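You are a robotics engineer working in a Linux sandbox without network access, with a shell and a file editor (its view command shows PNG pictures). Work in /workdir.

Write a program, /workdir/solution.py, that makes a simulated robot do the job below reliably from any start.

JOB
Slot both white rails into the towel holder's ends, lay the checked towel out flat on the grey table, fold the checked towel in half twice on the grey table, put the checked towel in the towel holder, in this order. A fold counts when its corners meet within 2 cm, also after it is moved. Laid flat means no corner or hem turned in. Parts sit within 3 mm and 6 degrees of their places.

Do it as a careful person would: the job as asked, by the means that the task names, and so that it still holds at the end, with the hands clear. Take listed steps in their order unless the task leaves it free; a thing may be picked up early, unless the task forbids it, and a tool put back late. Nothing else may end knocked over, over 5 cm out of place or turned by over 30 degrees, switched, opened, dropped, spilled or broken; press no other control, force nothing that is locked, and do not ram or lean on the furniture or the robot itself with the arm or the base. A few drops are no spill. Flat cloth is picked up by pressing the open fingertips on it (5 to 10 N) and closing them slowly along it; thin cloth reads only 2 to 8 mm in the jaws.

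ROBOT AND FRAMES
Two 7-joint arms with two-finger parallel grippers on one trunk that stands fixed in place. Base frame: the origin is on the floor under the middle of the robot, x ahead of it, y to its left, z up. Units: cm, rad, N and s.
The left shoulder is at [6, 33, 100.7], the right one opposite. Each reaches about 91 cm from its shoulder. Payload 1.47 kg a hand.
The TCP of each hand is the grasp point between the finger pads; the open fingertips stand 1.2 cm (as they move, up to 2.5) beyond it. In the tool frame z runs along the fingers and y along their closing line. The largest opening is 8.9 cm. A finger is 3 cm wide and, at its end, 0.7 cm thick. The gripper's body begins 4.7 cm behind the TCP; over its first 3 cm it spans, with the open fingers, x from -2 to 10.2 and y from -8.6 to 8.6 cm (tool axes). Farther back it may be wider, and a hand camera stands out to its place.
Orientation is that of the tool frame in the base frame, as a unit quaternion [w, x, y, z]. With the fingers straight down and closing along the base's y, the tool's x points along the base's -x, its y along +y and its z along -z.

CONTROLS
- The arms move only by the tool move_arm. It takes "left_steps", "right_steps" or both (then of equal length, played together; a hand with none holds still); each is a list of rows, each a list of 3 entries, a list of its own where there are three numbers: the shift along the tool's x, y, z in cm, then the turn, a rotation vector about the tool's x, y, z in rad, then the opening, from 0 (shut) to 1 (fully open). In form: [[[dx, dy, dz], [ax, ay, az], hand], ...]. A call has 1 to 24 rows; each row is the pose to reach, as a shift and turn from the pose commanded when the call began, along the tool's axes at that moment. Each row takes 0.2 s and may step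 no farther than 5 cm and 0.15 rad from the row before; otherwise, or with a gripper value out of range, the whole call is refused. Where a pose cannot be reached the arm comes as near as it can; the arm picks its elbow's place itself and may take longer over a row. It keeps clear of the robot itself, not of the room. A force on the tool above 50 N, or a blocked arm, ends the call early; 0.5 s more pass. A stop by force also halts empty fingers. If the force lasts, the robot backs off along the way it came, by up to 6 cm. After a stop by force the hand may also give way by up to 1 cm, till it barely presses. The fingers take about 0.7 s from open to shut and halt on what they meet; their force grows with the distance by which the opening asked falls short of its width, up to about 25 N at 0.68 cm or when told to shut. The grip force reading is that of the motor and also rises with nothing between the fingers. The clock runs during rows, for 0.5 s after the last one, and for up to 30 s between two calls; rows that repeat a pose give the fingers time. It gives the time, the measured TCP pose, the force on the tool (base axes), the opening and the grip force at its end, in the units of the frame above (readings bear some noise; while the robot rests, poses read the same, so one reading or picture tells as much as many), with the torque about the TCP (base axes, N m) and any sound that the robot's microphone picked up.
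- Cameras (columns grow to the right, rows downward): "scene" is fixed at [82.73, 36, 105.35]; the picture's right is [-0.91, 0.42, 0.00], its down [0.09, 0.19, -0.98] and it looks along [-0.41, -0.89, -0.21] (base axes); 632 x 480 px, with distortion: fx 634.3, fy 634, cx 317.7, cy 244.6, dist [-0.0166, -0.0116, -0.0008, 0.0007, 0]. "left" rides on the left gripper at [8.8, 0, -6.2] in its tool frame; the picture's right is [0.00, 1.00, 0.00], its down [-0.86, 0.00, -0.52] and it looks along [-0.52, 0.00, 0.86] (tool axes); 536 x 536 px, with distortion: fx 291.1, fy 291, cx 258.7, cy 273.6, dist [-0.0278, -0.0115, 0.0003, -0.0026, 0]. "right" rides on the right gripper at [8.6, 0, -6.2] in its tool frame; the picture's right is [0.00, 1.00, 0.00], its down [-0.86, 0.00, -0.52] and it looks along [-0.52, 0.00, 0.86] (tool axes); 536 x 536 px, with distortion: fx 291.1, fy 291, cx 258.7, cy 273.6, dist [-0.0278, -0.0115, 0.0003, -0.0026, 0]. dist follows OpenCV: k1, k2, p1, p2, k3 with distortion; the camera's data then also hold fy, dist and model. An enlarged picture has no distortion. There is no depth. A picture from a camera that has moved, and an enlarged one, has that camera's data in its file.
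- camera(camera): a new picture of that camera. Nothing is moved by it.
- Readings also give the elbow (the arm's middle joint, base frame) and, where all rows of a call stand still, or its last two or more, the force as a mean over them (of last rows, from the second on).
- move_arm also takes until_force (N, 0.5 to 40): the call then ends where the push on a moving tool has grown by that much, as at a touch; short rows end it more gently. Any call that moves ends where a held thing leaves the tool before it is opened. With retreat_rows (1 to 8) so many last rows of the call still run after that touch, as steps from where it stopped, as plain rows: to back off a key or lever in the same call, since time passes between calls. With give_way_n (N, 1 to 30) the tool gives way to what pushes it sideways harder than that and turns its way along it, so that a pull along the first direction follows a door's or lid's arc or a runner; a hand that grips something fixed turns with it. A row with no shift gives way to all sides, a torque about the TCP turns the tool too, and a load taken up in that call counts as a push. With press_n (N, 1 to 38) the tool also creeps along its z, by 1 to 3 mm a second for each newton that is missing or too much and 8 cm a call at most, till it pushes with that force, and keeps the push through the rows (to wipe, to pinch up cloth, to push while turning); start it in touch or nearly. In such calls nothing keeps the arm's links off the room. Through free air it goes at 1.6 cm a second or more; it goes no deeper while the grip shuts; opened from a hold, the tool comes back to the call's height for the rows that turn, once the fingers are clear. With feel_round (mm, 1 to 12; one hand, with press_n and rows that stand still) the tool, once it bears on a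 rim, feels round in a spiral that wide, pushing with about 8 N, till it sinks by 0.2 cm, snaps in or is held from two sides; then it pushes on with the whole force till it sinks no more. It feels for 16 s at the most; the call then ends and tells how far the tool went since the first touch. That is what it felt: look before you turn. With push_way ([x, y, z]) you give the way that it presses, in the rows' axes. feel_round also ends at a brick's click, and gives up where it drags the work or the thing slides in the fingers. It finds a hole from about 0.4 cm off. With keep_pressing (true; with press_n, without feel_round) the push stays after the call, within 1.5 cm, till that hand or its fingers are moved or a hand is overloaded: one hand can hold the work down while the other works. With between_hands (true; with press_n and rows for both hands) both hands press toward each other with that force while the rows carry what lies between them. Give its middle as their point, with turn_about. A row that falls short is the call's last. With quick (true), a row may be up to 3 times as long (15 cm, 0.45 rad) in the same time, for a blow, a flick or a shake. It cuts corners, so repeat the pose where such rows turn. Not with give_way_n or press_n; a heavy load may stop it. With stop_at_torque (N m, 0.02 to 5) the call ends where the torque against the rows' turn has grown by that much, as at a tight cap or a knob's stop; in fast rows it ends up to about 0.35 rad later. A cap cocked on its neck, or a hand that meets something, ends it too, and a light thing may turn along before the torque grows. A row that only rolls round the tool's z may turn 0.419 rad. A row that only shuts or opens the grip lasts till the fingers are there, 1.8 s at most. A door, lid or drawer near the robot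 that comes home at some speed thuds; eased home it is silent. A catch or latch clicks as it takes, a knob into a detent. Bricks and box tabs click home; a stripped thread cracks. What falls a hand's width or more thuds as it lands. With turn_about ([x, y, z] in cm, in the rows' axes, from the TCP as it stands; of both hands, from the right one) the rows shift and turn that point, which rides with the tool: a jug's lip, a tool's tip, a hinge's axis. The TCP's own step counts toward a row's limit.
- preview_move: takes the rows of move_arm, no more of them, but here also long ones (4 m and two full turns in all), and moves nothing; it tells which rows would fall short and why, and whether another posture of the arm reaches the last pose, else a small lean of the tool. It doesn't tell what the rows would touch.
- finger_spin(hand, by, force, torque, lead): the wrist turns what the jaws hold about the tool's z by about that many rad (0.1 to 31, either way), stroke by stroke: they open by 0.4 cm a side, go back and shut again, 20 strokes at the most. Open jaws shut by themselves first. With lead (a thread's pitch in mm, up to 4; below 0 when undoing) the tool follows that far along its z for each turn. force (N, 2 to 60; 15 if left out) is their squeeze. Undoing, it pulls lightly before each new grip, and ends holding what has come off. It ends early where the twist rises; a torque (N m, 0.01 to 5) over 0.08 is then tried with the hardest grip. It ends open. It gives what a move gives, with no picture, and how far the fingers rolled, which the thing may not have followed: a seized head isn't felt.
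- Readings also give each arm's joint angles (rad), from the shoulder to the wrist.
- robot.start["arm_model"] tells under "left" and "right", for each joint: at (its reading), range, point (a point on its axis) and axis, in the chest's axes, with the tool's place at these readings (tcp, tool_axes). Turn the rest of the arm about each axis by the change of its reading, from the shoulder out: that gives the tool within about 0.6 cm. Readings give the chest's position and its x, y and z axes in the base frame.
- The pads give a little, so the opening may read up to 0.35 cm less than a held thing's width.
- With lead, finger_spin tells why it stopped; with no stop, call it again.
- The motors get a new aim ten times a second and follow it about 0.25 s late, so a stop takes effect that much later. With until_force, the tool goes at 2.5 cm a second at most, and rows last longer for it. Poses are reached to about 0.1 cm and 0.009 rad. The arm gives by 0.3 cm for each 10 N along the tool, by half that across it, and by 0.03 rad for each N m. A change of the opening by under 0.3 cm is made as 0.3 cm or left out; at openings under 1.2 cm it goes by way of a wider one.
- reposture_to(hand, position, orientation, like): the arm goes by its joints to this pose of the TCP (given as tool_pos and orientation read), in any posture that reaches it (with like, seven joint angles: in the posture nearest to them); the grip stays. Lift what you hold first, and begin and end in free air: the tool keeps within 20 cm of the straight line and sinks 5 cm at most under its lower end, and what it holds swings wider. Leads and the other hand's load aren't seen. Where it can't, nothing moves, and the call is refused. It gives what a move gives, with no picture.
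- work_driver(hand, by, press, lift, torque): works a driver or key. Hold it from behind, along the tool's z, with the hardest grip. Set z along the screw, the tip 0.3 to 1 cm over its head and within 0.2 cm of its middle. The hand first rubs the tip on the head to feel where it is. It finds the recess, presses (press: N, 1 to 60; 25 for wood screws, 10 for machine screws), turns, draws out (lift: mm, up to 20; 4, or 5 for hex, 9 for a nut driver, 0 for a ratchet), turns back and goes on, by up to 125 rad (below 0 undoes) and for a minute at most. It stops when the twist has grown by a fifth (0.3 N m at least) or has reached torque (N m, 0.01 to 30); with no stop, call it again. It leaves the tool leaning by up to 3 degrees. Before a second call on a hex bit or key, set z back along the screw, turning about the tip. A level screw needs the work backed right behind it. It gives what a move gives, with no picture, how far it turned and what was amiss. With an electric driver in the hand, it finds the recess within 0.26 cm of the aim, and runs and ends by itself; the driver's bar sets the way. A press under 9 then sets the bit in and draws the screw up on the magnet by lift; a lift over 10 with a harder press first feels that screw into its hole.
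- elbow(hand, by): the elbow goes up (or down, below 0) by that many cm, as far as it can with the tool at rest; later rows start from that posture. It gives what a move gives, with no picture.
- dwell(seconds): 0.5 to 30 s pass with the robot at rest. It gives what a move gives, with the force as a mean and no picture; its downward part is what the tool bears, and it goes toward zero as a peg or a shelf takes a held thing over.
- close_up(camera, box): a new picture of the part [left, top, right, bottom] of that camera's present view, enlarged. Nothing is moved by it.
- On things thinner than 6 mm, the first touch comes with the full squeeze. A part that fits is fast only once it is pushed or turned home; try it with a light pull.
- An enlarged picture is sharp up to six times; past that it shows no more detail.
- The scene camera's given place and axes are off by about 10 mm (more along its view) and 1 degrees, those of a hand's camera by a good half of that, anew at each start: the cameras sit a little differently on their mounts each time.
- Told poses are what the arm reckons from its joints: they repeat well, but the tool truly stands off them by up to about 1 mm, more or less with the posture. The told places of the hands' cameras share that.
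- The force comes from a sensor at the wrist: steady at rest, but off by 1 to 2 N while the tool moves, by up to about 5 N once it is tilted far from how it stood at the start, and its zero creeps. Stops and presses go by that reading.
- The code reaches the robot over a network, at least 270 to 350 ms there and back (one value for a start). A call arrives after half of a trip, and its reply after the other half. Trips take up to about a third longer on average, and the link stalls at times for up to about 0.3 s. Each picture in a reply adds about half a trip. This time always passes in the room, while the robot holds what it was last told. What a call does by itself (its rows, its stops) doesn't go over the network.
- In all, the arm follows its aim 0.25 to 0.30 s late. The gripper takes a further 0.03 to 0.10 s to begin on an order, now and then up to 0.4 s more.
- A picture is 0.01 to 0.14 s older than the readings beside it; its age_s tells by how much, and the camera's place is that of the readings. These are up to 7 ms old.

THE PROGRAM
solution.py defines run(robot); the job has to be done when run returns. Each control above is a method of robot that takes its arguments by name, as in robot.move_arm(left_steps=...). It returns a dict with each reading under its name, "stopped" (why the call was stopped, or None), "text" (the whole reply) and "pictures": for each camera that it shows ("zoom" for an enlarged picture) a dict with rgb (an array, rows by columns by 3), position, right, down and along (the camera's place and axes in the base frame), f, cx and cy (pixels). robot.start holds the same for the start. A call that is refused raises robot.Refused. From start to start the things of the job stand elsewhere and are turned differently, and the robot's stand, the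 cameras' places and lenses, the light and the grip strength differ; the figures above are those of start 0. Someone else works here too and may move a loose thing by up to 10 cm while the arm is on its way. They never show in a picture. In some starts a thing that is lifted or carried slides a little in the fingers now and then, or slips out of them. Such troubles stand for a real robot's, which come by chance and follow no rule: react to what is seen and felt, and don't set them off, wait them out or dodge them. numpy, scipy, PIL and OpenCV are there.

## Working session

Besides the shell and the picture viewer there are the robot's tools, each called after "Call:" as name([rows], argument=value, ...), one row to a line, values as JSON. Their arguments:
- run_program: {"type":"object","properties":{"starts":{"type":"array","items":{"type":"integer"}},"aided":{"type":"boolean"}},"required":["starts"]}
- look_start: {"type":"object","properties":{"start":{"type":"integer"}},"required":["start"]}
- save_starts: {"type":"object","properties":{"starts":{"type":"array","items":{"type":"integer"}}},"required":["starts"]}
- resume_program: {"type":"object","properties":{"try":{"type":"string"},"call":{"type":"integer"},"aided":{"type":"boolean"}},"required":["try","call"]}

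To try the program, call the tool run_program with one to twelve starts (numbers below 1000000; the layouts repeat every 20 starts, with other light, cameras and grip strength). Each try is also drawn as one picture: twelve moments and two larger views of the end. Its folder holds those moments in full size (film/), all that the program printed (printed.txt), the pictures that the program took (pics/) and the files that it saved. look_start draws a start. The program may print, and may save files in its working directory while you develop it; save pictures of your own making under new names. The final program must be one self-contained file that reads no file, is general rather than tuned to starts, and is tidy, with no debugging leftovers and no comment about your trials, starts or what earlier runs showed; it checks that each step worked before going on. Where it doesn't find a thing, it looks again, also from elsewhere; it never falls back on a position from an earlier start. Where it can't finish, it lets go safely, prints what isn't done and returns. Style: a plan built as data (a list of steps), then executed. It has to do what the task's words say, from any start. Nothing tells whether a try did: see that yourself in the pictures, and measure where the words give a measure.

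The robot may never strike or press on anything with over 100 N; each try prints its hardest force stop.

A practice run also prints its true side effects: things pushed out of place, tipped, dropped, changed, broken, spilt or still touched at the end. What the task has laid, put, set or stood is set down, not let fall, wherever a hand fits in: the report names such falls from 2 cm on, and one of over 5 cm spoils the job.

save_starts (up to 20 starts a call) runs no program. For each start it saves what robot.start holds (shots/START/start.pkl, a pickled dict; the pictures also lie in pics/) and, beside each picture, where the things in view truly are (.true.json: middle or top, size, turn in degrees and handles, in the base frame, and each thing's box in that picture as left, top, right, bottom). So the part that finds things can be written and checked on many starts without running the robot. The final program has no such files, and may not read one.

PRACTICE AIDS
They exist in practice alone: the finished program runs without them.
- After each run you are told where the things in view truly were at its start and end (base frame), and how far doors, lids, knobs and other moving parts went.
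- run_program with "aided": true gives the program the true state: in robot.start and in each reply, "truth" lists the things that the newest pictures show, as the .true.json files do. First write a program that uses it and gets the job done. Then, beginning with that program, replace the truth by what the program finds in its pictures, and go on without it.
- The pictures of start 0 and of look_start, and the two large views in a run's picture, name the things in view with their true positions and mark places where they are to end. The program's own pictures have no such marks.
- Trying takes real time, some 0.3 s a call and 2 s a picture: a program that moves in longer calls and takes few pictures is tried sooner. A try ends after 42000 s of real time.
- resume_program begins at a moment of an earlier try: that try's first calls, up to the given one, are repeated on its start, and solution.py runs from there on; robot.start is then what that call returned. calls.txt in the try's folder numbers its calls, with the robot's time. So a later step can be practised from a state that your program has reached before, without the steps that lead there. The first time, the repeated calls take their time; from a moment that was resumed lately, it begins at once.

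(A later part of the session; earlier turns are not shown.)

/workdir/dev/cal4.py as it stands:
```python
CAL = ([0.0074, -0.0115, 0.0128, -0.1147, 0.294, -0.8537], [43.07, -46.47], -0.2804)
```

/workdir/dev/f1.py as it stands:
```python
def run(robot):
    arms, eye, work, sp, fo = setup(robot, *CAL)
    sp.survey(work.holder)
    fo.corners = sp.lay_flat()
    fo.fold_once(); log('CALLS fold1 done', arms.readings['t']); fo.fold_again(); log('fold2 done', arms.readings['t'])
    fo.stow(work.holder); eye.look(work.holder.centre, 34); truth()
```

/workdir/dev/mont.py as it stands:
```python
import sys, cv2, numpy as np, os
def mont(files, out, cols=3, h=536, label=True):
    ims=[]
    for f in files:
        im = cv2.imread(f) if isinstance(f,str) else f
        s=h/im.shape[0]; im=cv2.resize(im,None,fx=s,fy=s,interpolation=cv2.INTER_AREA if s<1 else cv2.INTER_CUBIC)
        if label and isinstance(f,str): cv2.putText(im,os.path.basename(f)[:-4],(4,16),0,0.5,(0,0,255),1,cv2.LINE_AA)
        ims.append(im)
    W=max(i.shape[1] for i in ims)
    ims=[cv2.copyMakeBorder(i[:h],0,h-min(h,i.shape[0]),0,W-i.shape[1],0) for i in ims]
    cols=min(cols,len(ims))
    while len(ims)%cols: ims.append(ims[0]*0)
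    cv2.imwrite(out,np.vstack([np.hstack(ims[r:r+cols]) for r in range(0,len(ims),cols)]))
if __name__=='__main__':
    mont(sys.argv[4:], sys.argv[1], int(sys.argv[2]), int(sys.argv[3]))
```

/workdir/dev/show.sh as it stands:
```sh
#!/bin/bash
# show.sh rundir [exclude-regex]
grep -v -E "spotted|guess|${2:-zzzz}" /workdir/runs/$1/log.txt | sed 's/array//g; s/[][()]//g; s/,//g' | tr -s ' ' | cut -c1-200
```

```bash
cd /workdir; bash dev/show.sh 035_start4 "  moved"; python3 dev/mont.py tmp/m.png 4 330 $(ls runs/035_start4/pics/*.png | tail -13 | grep -v "000_")
```

```text
spot 49. -0.47 0.0 6.5 4.47
cloth 48.17 0.01 1545.87 0.2 0.5 1.1 1.6 2
 TRUTH 23.4 -16.2 0.1 23.8 15.2 0.1 -23.2 17.2 0.1 -23.9 -16.3 0.1 48.55 -0.12 0.98 75.3 pairs 47.3 46.9 31.4 33.5 57.3 57.2
flat? 46.89 33.71 47.19 31.63 0.59 1.0 72.21 15.43
 25.36 17.28
 24.46 -16.42
 71.64 -16.2 
spot 49. -8.47 40.0 6.8 11.93
pinch 'left' 49.33 14.43 74.11 0.24 7.4 0.01 -0. 'right' 48.59 -14.5 74.16 0.24 5.8 0. -0.
 TRUTH 21.5 -17.2 0.1 21.9 16.0 0.1 -21.2 17.3 0.1 -22.1 -16.2 0.1 48.82 -0.15 0.92 75.9 pairs 43.6 43.1 33.2 33.6 54.9 54.6
 TRUTH 10.8 -12.6 5.2 -9.9 12.7 4.9 -11.4 12.5 5.1 10.3 -12.7 4.9 64.05 3.58 0.08 102.7 pairs 0.6 1.5 32.7 33.3 33.5 32.5
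 TRUTH 11.1 -12.7 0.3 -10.7 12.7 0.1 -11.2 12.6 0.1 10.8 -12.6 0.1 57.7 -1.1 0.5 76.3 pairs 0.4 0.5 33.5 33.5 33.7 33.2
cloth 48.87 -8.49 782.9 0.2 0.4 0.6 0.6 2
folded 32.96 23.37 33.25 23.5 0.53 68.59 -13.41
 47.08 11.56
 29.11 -3.38
 50.71 -28.66
 TRUTH 11.1 -12.7 0.3 -10.7 12.7 0.1 -11.2 12.6 0.1 10.8 -12.6 0.1 57.7 -1.1 0.51 74.9 pairs 0.4 0.5 33.5 33.5 33.7 33.2
CALLS fold1 done 249.7
spot 49. 7.53 -35.0 12.42 3.2
pinch 'left' 56.63 -2.22 74.34 0.44 6.0 0. -0. 'right' 41.47 -14.73 74.2 0.36 9.1 0.01 0. 
 TRUTH 9.0 -10.1 0.3 -8.5 10.0 0.1 -9.2 10.2 0.1 8.8 -10.1 0.1 57.73 -0.9 0.41 77.6 pairs 0.3 0.7 26.7 27.1 27.3 26.5
 TRUTH 0.9 0.2 5.5 -0.2 0.3 5.3 -1.3 -0.6 3.3 0.5 -0.1 5.4 67.57 8.15 0.06 95.8 pairs 0.5 2.5 1.1 2.8 3.2 0.8
 TRUTH 0.2 0.7 0.6 -0.6 0.7 0.2 0.5 -1.9 0.1 -0.1 0.4 0.5 61.6 12.57 0.26 77.5 pairs 0.4 2.8 0.9 2.4 2.7 0.7
cloth 48.24 8.34 409.11 0.4 0.7 0.7 1.8 0
folded 23.46 16.47 23.62 18.03 1.73 48.53 22.91
 34.27 4.29
 47.04 -6.11
 62.61 11.66
 TRUTH 0.2 0.7 0.6 -0.6 0.7 0.3 0.4 -1.9 0.1 -0.1 0.4 0.5 61.38 12.07 0.27 76.9 pairs 0.4 2.8 0.9 2.4 2.7 0.6
fold2 done 288.8
scoop 52.37 13.41 74.33 1.16
 TRUTH -0.3 0.0 5.1 -0.8 1.8 1.9 1.2 -1.7 3.2 -0.2 -0.2 4.6 59.38 11.78 0.24 79.4 pairs 0.5 4.2 3.7 2.5 3. 3.4
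 TRUTH 0.1 -0.5 30.0 -1.2 1.3 27.4 1.5 -0.7 27.4 -0.4 -0.1 29.8 48.6 0.3 0.06 105.4 pairs 0.7 3.4 3.4 3.1 3. 2.9
 TRUTH -0.4 -0.2 30.6 0.8 1.6 27.8 -0.2 -1.6 28.0 -0.3 0.2 30.4 26.48 -47.35 0.06 106.0 pairs 0.5 3.5 3.6 3.1 3. 3.2
 TRUTH -0.8 -0.3 7.8 1.8 1.7 3.3 -0.8 -1.7 5.5 -0.2 0.4 7.6 50.3 -54.98 0.22 82.2 pairs 0.9 4.8 5.6 3. 2.7 4.9
 TRUTH 0.5 -0.0 3.3 0.2 0.9 2.7 -1.3 -1.0 2.3 0.7 0.2 3.1 52.05 -56.17 0.25 79.1 pairs 0.3 2.5 1.1 2.5 2.3 0.9
```

```bash
cd /workdir
grep -n camera runs/035_start4/calls.txt | tail -14 | tr '\n' ';'; python3 dev/mont.py tmp/m.png 4 330 $(ls runs/035_start4/pics/*.png | tail -12 | grep -v "000_")
```

```text
81:81 221.7 s camera;84:84 229.8 s camera;86:86 235.7 s camera;92:92 247.9 s camera;94:94 250.0 s camera;99:99 263.6 s camera;102:102 270.6 s camera;104:104 275.3 s camera;110:110 289.1 s camera;115:115 300.0 s camera;117:117 304.7 s camera;119:119 310.5 s camera;121:121 315.8 s camera;126:126 322.6 s camera;
```

View /workdir/tmp/m.png

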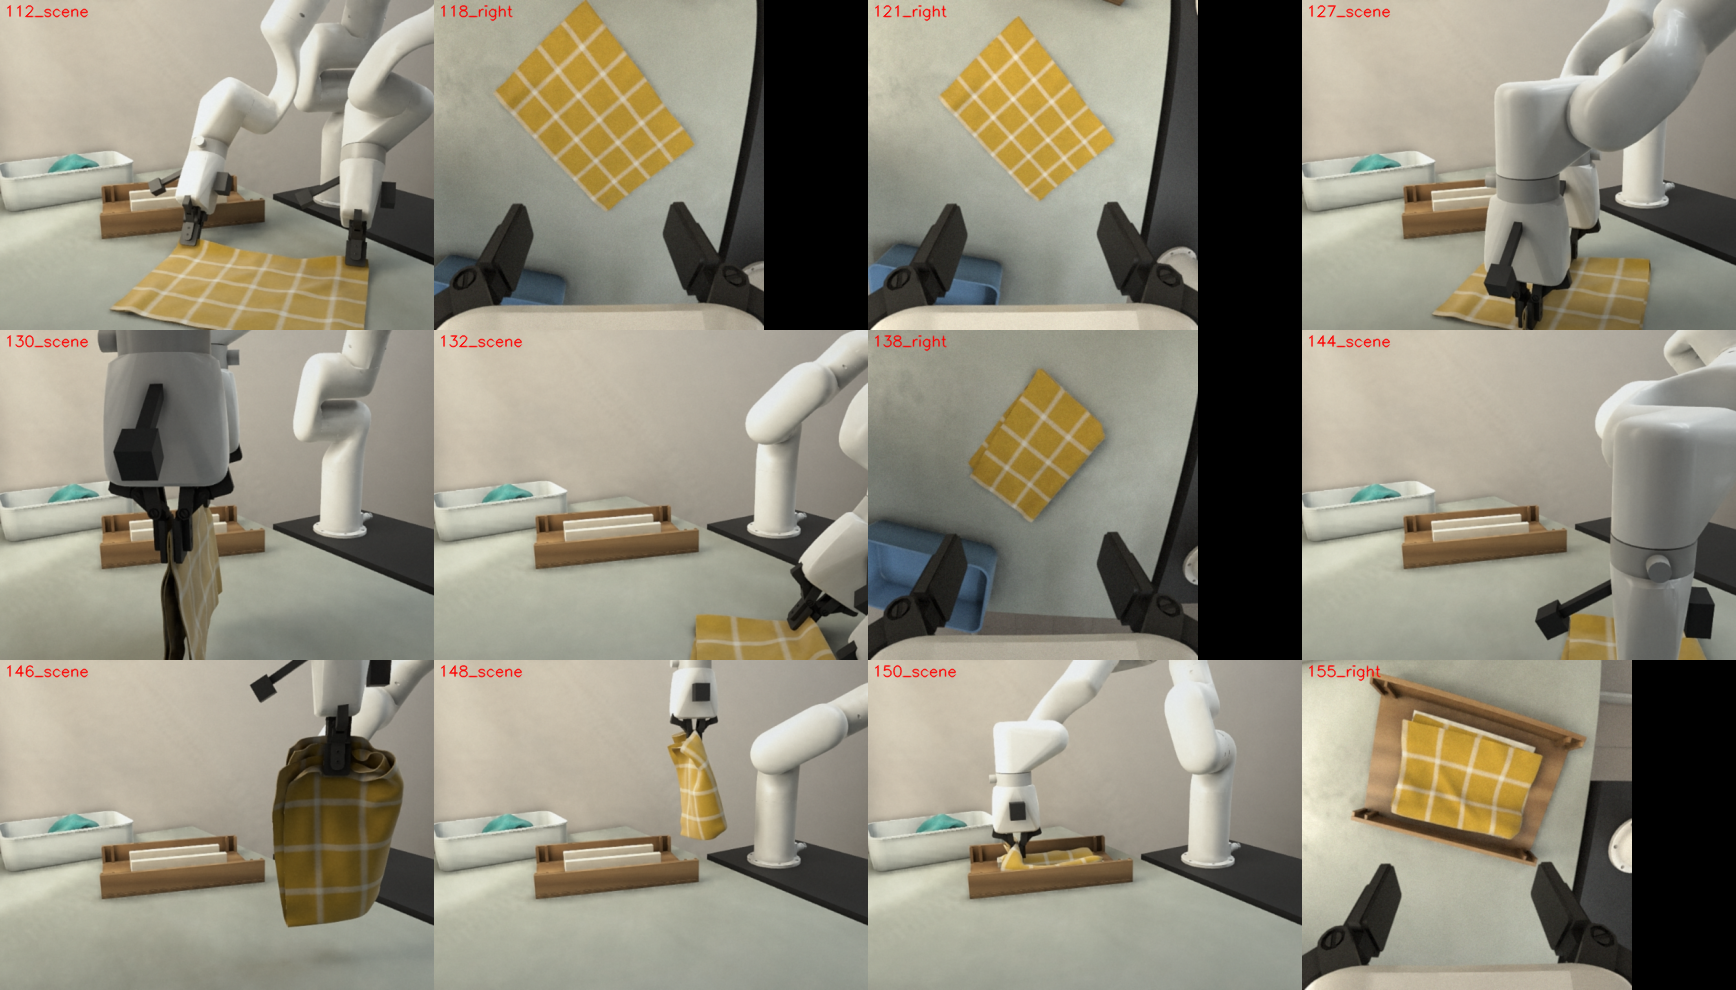

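```bash
cd /workdir; ls src dev; wc -l src/*.py
```

```text
dev:
base.py
build.sh
cal4.py
e1.py
e10.py
e11.py
e12.py
e2.py
e3.py
e4.py
e5.py
e6.py
e7.py
e8.py
e9.py
f1.py
kit.py
last.sh
lay.py
log.py
mont.py
r1.py
s1.py
show.sh
t1.py
t10.py
t11.py
t2.py
t3.py
t4.py
t5.py
t6.py
t7.py
t8.py
t9.py
tools.py
u1.py

src:
00_head.py
10_arms.py
20_view.py
30_holder.py
40_rails.py
50_cloth.py
60_towel.py
70_folds.py
   64 src/00_head.py
  212 src/10_arms.py
  141 src/20_view.py
  287 src/30_holder.py
  269 src/40_rails.py
  216 src/50_cloth.py
  264 src/60_towel.py
  132 src/70_folds.py
 1585 total
```

```bash
cd /workdir; cat src/00_head.py src/10_arms.py src/20_view.py
```

```text
"""Slot two rails into a towel holder, spread a towel, fold it twice and lay it in the holder.

Lengths are in cm, angles in rad, forces in N; places are in the robot's base frame.
"""
import contextlib
import itertools
import math
from dataclasses import dataclass, replace

import cv2
import numpy as np
from scipy import ndimage, optimize
from scipy.spatial.transform import Rotation

PI = math.pi
HANDS = ("left", "right")
TABLE_Z = 74.0


class Trouble(Exception):
    """A step did not go as planned."""


class Slipped(Trouble):
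    """A hand has lost what it held."""


class OutOfReach(Trouble):
    """An arm has stopped short of its pose."""


def unit(v):
    v = np.asarray(v, float)
    return v / np.linalg.norm(v)


def heading(angle):
    return np.array([math.cos(angle), math.sin(angle)])


def angle_of(v):
    return math.atan2(v[1], v[0])


def left_of(v):
    return np.array([-v[1], v[0]])


def at_height(xy, z):
    xy = np.asarray(xy, float)[..., :2]
    return np.concatenate([xy, np.full(xy.shape[:-1] + (1,), float(z))], axis=-1)


def nearest_turn(angle, near, period=PI):
    """The angle, give or take whole periods, that lies closest to near."""
    return angle + period * round((near - angle) / period)


def rectangle(centre, angle, length, width):
    along = heading(angle)
    signs = np.array([[1, 1], [-1, 1], [-1, -1], [1, -1]]) / 2
    return np.asarray(centre)[:2] + signs[:, :1] * length * along + signs[:, 1:] * width * left_of(along)


# ---------------------------------------------------------------- arms

SHOULDER = {"left": np.array([6.0, 33.0, 100.7]), "right": np.array([6.0, -33.0, 100.7])}
WRIST_BACK, WRIST_ASIDE, WRIST_RANGE = 24.68, 7.6, 63.8
FULL_GAP, FINGER_WIDTH = 8.89, 3.0
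ROWS_PER_CALL = 24
ROW_TURN = 0.135


def orientation(yaw, lean=(0.0, 0.0)):
    """Tool axes with the fingers down, turned by yaw and then leant toward the given (x, y).

    At yaw 0 the jaws close along y and the camera is on the robot's side.
    """
    tip = Rotation.from_rotvec([lean[1], -lean[0], 0.0])
    return (tip * Rotation.from_euler("z", yaw)).as_matrix() @ np.diag([-1.0, 1.0, -1.0])


def outward(hand, pos):
    return unit(np.asarray(pos)[:2] - SHOULDER[hand][:2])


def easy_yaw(hand, pos):
    """The yaw in the middle of the wrist's range."""
    return angle_of(outward(hand, pos)) + PI


def closing_yaw(hand, pos, line):
    """The easier of the two yaws that close the jaws along this line."""
    return nearest_turn(angle_of(line) - PI / 2, easy_yaw(hand, pos))


def stretch(hand, pos, axes):
    """How far the wrist is from the shoulder in this pose."""
    span = np.asarray(pos) - WRIST_BACK * axes[:, 2] - SHOULDER[hand]
    along = span @ axes[:, 2]
    return math.hypot(along, math.sqrt(max(span @ span - along**2, 0.0)) - WRIST_ASIDE)


def lean_to_reach(hand, pos, lean=(0.0, 0.0), way=None, limit=WRIST_RANGE):
    """The given lean, with as little added along way (default: outward) as brings pos into reach."""
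    out = outward(hand, pos)
    way = out if way is None else unit(way) * math.copysign(1.0, np.dot(way, out))
    lean = np.asarray(lean, float)
    amounts = np.arange(0.0, 1.8, 0.01)
    spans = []
    for amount in amounts:
        spans.append(stretch(hand, pos, orientation(0.0, lean + amount * way)))
        if spans[-1] <= limit:
            break
    return lean + amounts[int(np.argmin(spans))] * way


def tip_length(gap):
    """How far the fingertips stand beyond the TCP at this opening."""
    return 2.5 - 0.0155 * gap**2


@dataclass
class Aim:
    """Where a hand is to go. A yaw or gap of None stays as it is."""
    pos: np.ndarray
    yaw: float = None
    gap: float = None
    lean: tuple = (0.0, 0.0)

    @classmethod
    def of(cls, pos, axes):
        fingers = axes[:, 2]
        sideways = np.linalg.norm(fingers[:2])
        lean = fingers[:2] * math.atan2(sideways, -fingers[2]) / max(sideways, 1e-9)
        turn = orientation(0.0, lean).T @ axes
        return cls(pos, -math.atan2(turn[1, 0], turn[0, 0]), None, lean)


def fingertips_at(hand, point, yaw, gap=None, lean=(0.0, 0.0)):
    """The pose that has the fingertips over this point, with their lowest edge at its height.

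    Near the table the hand leans for reach across its closing line, so that both fingers stay level.
    """
    pos, length = np.asarray(point, float) + [0, 0, 2.5], tip_length(gap or 0.0)
    low = point[2] < TABLE_Z + 10 and abs(heading(yaw) @ outward(hand, pos)) > 0.5
    for _ in range(3):
        full_lean = lean_to_reach(hand, pos, lean, heading(yaw) if low else None)
        axes = orientation(yaw, full_lean)
        pos = point - length * axes[:, 2] + [0, 0, FINGER_WIDTH / 2 * abs(axes[2, 0])]
    return Aim(pos, yaw, gap, full_lean)


PARKED = {"left": Aim(np.array([28.0, 38.0, 108.0]), PI, FULL_GAP),
          "right": Aim(np.array([30.0, -55.0, 108.0]), PI, FULL_GAP)}


class Arms:
    """Moves the hands along straight legs and keeps their latest readings."""

    def __init__(self, robot):
        self.robot = robot
        self.readings = dict(robot.start)
        self.gap = {hand: self.width(hand) for hand in HANDS}
        self.holding = set()

    def call(self, control, **arguments):
        try:
            reply = getattr(self.robot, control)(**arguments)
        except self.robot.Refused as refusal:
            raise Trouble(f"{control} was refused: {refusal}") from refusal
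        if control != "preview_move":
            self.readings.update(reply)
        return reply

    def pos(self, hand):
        return np.array(self.readings[hand + "_tool_pos"], float)

    def axes(self, hand):
        w, x, y, z = self.readings[hand + "_orientation"]
        return Rotation.from_quat([x, y, z, w]).as_matrix()

    def width(self, hand):
        return self.readings[hand + "_gripper_width"]

    def force(self, hand):
        return np.array(self.readings[hand + "_wrist_force"], float)

    def here(self, hand):
        """The present pose as an Aim."""
        aim = Aim.of(self.pos(hand), self.axes(hand))
        roll = self.readings[hand + "_joint angles"][6] * (1 if hand == "left" else -1)
        return replace(aim, yaw=nearest_turn(aim.yaw, easy_yaw(hand, aim.pos) + roll, 2 * PI), gap=self.gap[hand])

    def _frames(self, legs, step):
        """Poses, one for each row, that lead through the legs; a leg maps hands to Aims."""
        last = {hand: self.here(hand) for leg in legs for hand in leg}
        frames = []
        for leg in legs:
            goal = dict(last)
            for hand, aim in leg.items():
                pos = np.asarray(aim.pos, float)
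                yaw = last[hand].yaw if aim.yaw is None else aim.yaw
                goal[hand] = Aim(pos, nearest_turn(yaw, easy_yaw(hand, pos), 2 * PI),
                                 last[hand].gap if aim.gap is None else aim.gap, lean_to_reach(hand, pos, aim.lean))
            count = max(max(np.linalg.norm(goal[hand].pos - last[hand].pos) / step,
                            math.hypot(goal[hand].yaw - last[hand].yaw,
                                       np.linalg.norm(goal[hand].lean - last[hand].lean)) / ROW_TURN, 1)
                        for hand in goal)
            while True:
                part = [{hand: self._between(hand, last[hand], goal[hand], share) for hand in goal}
                        for share in np.linspace(0, 1, math.ceil(count) + 1)]
                turns = [Rotation.from_matrix(a[hand][1].T @ b[hand][1]).magnitude()
                         for a, b in zip(part, part[1:]) for hand in goal]
                if max(turns) <= ROW_TURN or count > 150:
                    break
                count *= 1.15
            frames += part[1:]
            last = goal
        return frames

    @staticmethod
    def _between(hand, start, end, share):
        pos = start.pos + share * (end.pos - start.pos)
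        lean = lean_to_reach(hand, pos, start.lean + share * (end.lean - start.lean), limit=WRIST_RANGE + 0.7)
        return pos, orientation(start.yaw + share * (end.yaw - start.yaw), lean), end.gap

    def _rows(self, frames):
        rows = {}
        for hand in frames[0]:
            pos, axes = self.pos(hand), self.axes(hand)
            rows[hand + "_steps"] = [
                [(axes.T @ (p - pos)).tolist(), Rotation.from_matrix(axes.T @ r).as_rotvec().tolist(),
                 float(np.clip(gap / FULL_GAP, 0, 1))] for p, r, gap in (frame[hand] for frame in frames)]
        return rows

    def play(self, frames, **options):
        """Runs the frames. True if they all ran, False if a touch that was asked for ended them."""
        while frames:
            part, frames = frames[:ROWS_PER_CALL], frames[ROWS_PER_CALL:]
            reply = self.call("move_arm", **self._rows(part), **options)
            self.gap.update({hand: frame[2] for hand, frame in part[-1].items()})
            stopped = reply["stopped"]
            if stopped and "left the tool" in stopped:
                if any(f"{hand} hand" in stopped for hand in self.holding):
                    raise Slipped(stopped)
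                away = [sum(np.linalg.norm(f[hand][0] - self.pos(hand)) +
                            10 * np.linalg.norm(f[hand][1] - self.axes(hand)) for hand in f) for f in part]
                frames = part[int(np.argmin(away)):] + frames
            elif stopped and "until_force" in options and "limit" not in stopped:
                return False
            elif stopped:
                raise Trouble(stopped)
            elif "out of reach" in reply["text"]:
                if any(np.linalg.norm(f[0] - self.pos(hand)) > 1.0 for hand, f in part[-1].items()):
                    raise OutOfReach(next(line for line in reply["text"].splitlines() if "out of reach" in line))
        return True

    def go(self, *legs, step=4.5, rest=0, **options):
        """Moves through the legs, at most step a row, then rests for so many rows."""
        frames = self._frames(legs, step)
        return self.play(frames + frames[-1:] * rest, **options)

    def can_go(self, *legs):
        frames = self._frames(legs, 4.5)
        keep = np.unique(np.linspace(0, len(frames) - 1, ROWS_PER_CALL).round().astype(int))
        return "every row is in reach" in self.call("preview_move", **self._rows([frames[i] for i in keep]))

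    def shifted(self, hand, shift, gap=None):
        here = self.here(hand)
        return replace(here, pos=here.pos + shift, gap=gap)

    def fingertips(self, hand):
        return self.pos(hand) + tip_length(self.width(hand)) * self.axes(hand)[:, 2]


# ---------------------------------------------------------------- pictures

LENS = np.array([8.6, 0.0, -6.4])
CLEAR_TILT = 0.27
CLEAR_WAY = np.array([-math.sin(CLEAR_TILT), 0.0, math.cos(CLEAR_TILT)])


def tone(colours):
    red, green, blue = np.moveaxis(np.log(colours + 4.0), -1, 0)
    return np.stack([red - green, green - blue, green], axis=-1)


class View:
    """A picture of a hand camera. mount (a turn and a shift in the camera's axes) corrects its stated place."""

    def __init__(self, picture, mount, hand_open=True):
        self.hand_open = hand_open
        self.rgb = np.asarray(picture["rgb"])
        self.mount = mount
        self.stated_place = np.array(picture["position"], float)
        self.stated_axes = np.array([picture["right"], picture["down"], picture["along"]], float).T
        self.focal = np.array([picture["f"], picture.get("fy", picture["f"])], float)
        self.middle = np.array([picture["cx"], picture["cy"]], float)
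        self.dist = np.array(picture.get("dist", np.zeros(5)), float)
        tones = tone(self.rgb[:int(self.middle[1]):4, ::4].astype(np.float32)).reshape(-1, 3)
        pale = tones[(tones[:, 0] < 0.13) & (abs(tones[:, 1] - 0.1) < 0.17) & (tones[:, 2] > 4.4)]
        self.table_tone = np.median(pale if len(pale) else tones, axis=0)

    def pose(self, mount=None):
        mount = self.mount if mount is None else mount
        return (self.stated_place + self.stated_axes @ mount[3:],
                self.stated_axes @ Rotation.from_rotvec(mount[:3]).as_matrix())

    def project(self, points, mount=None):
        place, axes = self.pose(mount)
        local = (points - place) @ axes
        x, y = np.moveaxis(np.clip(local[..., :2] / np.maximum(local[..., 2:], 1e-3), -1.3, 1.3), -1, 0)
        k1, k2, p1, p2, k3 = self.dist
        r2 = x * x + y * y
        scale = 1 + r2 * (k1 + r2 * (k2 + r2 * k3))
        bent = np.stack([x * scale + 2 * p1 * x * y + p2 * (r2 + 2 * x * x),
                         y * scale + p1 * (r2 + 2 * y * y) + 2 * p2 * x * y], axis=-1)
        return bent * self.focal + self.middle

    def clear(self, pixels):
        """Which pixels lie inside the picture and beside the hand."""
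        height, width = self.rgb.shape[:2]
        x, y = np.moveaxis((pixels - self.middle) / self.focal, -1, 0)
        inside = (pixels > 2).all(-1) & (pixels[..., 0] < width - 3) & (pixels[..., 1] < height - 3)
        beside = abs(x) < 0.27 if self.hand_open else (abs(x) < 0.14) | (abs(x) > 0.42)
        return inside & ((y < 0.13) | (beside & (y < 0.62)))

    def colours(self, pixels):
        pixels = pixels.astype(np.float32)
        return cv2.remap(self.rgb.astype(np.float32), pixels[..., 0], pixels[..., 1], cv2.INTER_LINEAR,
                         borderMode=cv2.BORDER_REPLICATE)

    def tones(self, points):
        """Redness, yellowness and lightness against the table at a grid of points, and which are in view."""
        pixels = self.project(points)
        return tone(self.colours(pixels)) - self.table_tone, self.clear(pixels)


class Eye:
    """The right hand's camera."""

    def __init__(self, arms):
        self.arms = arms
        self.mount = np.zeros(6)

    def snap(self):
        picture = self.arms.call("camera", camera="right")["pictures"]["right"]
        return View(picture, self.mount, self.arms.width("right") > 8)

    @staticmethod
    def aim_at(target, distance, yaw):
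        """A pose that has the target amid the clear part of the picture, as steeply as the arm can."""
        for slant in np.arange(0.0, 1.0, 0.05):
            lean = -CLEAR_TILT * heading(yaw) + slant * outward("right", target)
            axes = orientation(yaw, lean)
            pos = np.asarray(target) - axes @ (distance * CLEAR_WAY + LENS)
            if stretch("right", pos, axes) <= WRIST_RANGE:
                break
        return Aim(pos, yaw, FULL_GAP, lean)

    def look(self, target, distance, yaw=PI / 2):
        """A picture of the target, from as near to the chosen pose as the arm comes."""
        with contextlib.suppress(OutOfReach):
            self.arms.go({"right": self.aim_at(at_height(target, TABLE_Z), distance, yaw)}, rest=1)
        return self.snap()


class Chart:
    """A square grid over the table, for pictures redrawn as if from straight above. Rows run along x."""

    def __init__(self, centre, half, cell):
        self.cell = cell
        self.origin = np.asarray(centre, float)[:2] - half
        self.size = int(2 * half / cell) + 1
        self.points = self.origin + cell * np.moveaxis(np.indices((self.size, self.size)), 0, -1)

    def draw(self, view, z=TABLE_Z):
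        return view.tones(at_height(self.points, z))

    def place(self, pixels):
        """Table coordinates of OpenCV points."""
        return self.origin + self.cell * np.asarray(pixels, float)[..., ::-1]

    def pixel(self, points):
        return ((np.asarray(points, float)[..., :2] - self.origin) / self.cell)[..., ::-1]

    def disc(self, radius):
        size = 2 * max(1, round(radius / self.cell)) + 1
        return cv2.getStructuringElement(cv2.MORPH_ELLIPSE, (size, size))

    def tidy(self, mask, close, clean):
        """The mask with gaps up to one radius closed and specks up to the other removed."""
        mask = cv2.morphologyEx(mask.astype(np.uint8), cv2.MORPH_CLOSE, self.disc(close))
        return cv2.morphologyEx(mask, cv2.MORPH_OPEN, self.disc(clean)) > 0

    def grown(self, mask, radius):
        return cv2.dilate(mask.astype(np.uint8), self.disc(radius)) > 0

    def patches(self, mask, least_area):
        """The connected parts of a mask, largest first."""
        labels, count = ndimage.label(mask)
        areas = np.bincount(labels.ravel(), minlength=count + 1)[1:] * self.cell**2
        return [labels == k + 1 for k in np.argsort(-areas) if areas[k] >= least_area]

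    def box_round(self, mask):
        """Centre, direction of the long side, length and width of the least rectangle round a mask."""
        corners = cv2.boxPoints(cv2.minAreaRect(self.points[mask].astype(np.float32))).astype(float)
        short, long = sorted([corners[1] - corners[0], corners[2] - corners[1]], key=np.linalg.norm)
        return corners.mean(0), angle_of(long), np.linalg.norm(long), np.linalg.norm(short)

    def fill(self, polygon):
        mask = np.zeros((self.size, self.size), np.uint8)
        cv2.fillPoly(mask, [np.int32(np.round(self.pixel(polygon) * 16))], 1, shift=4)
        return mask > 0
```

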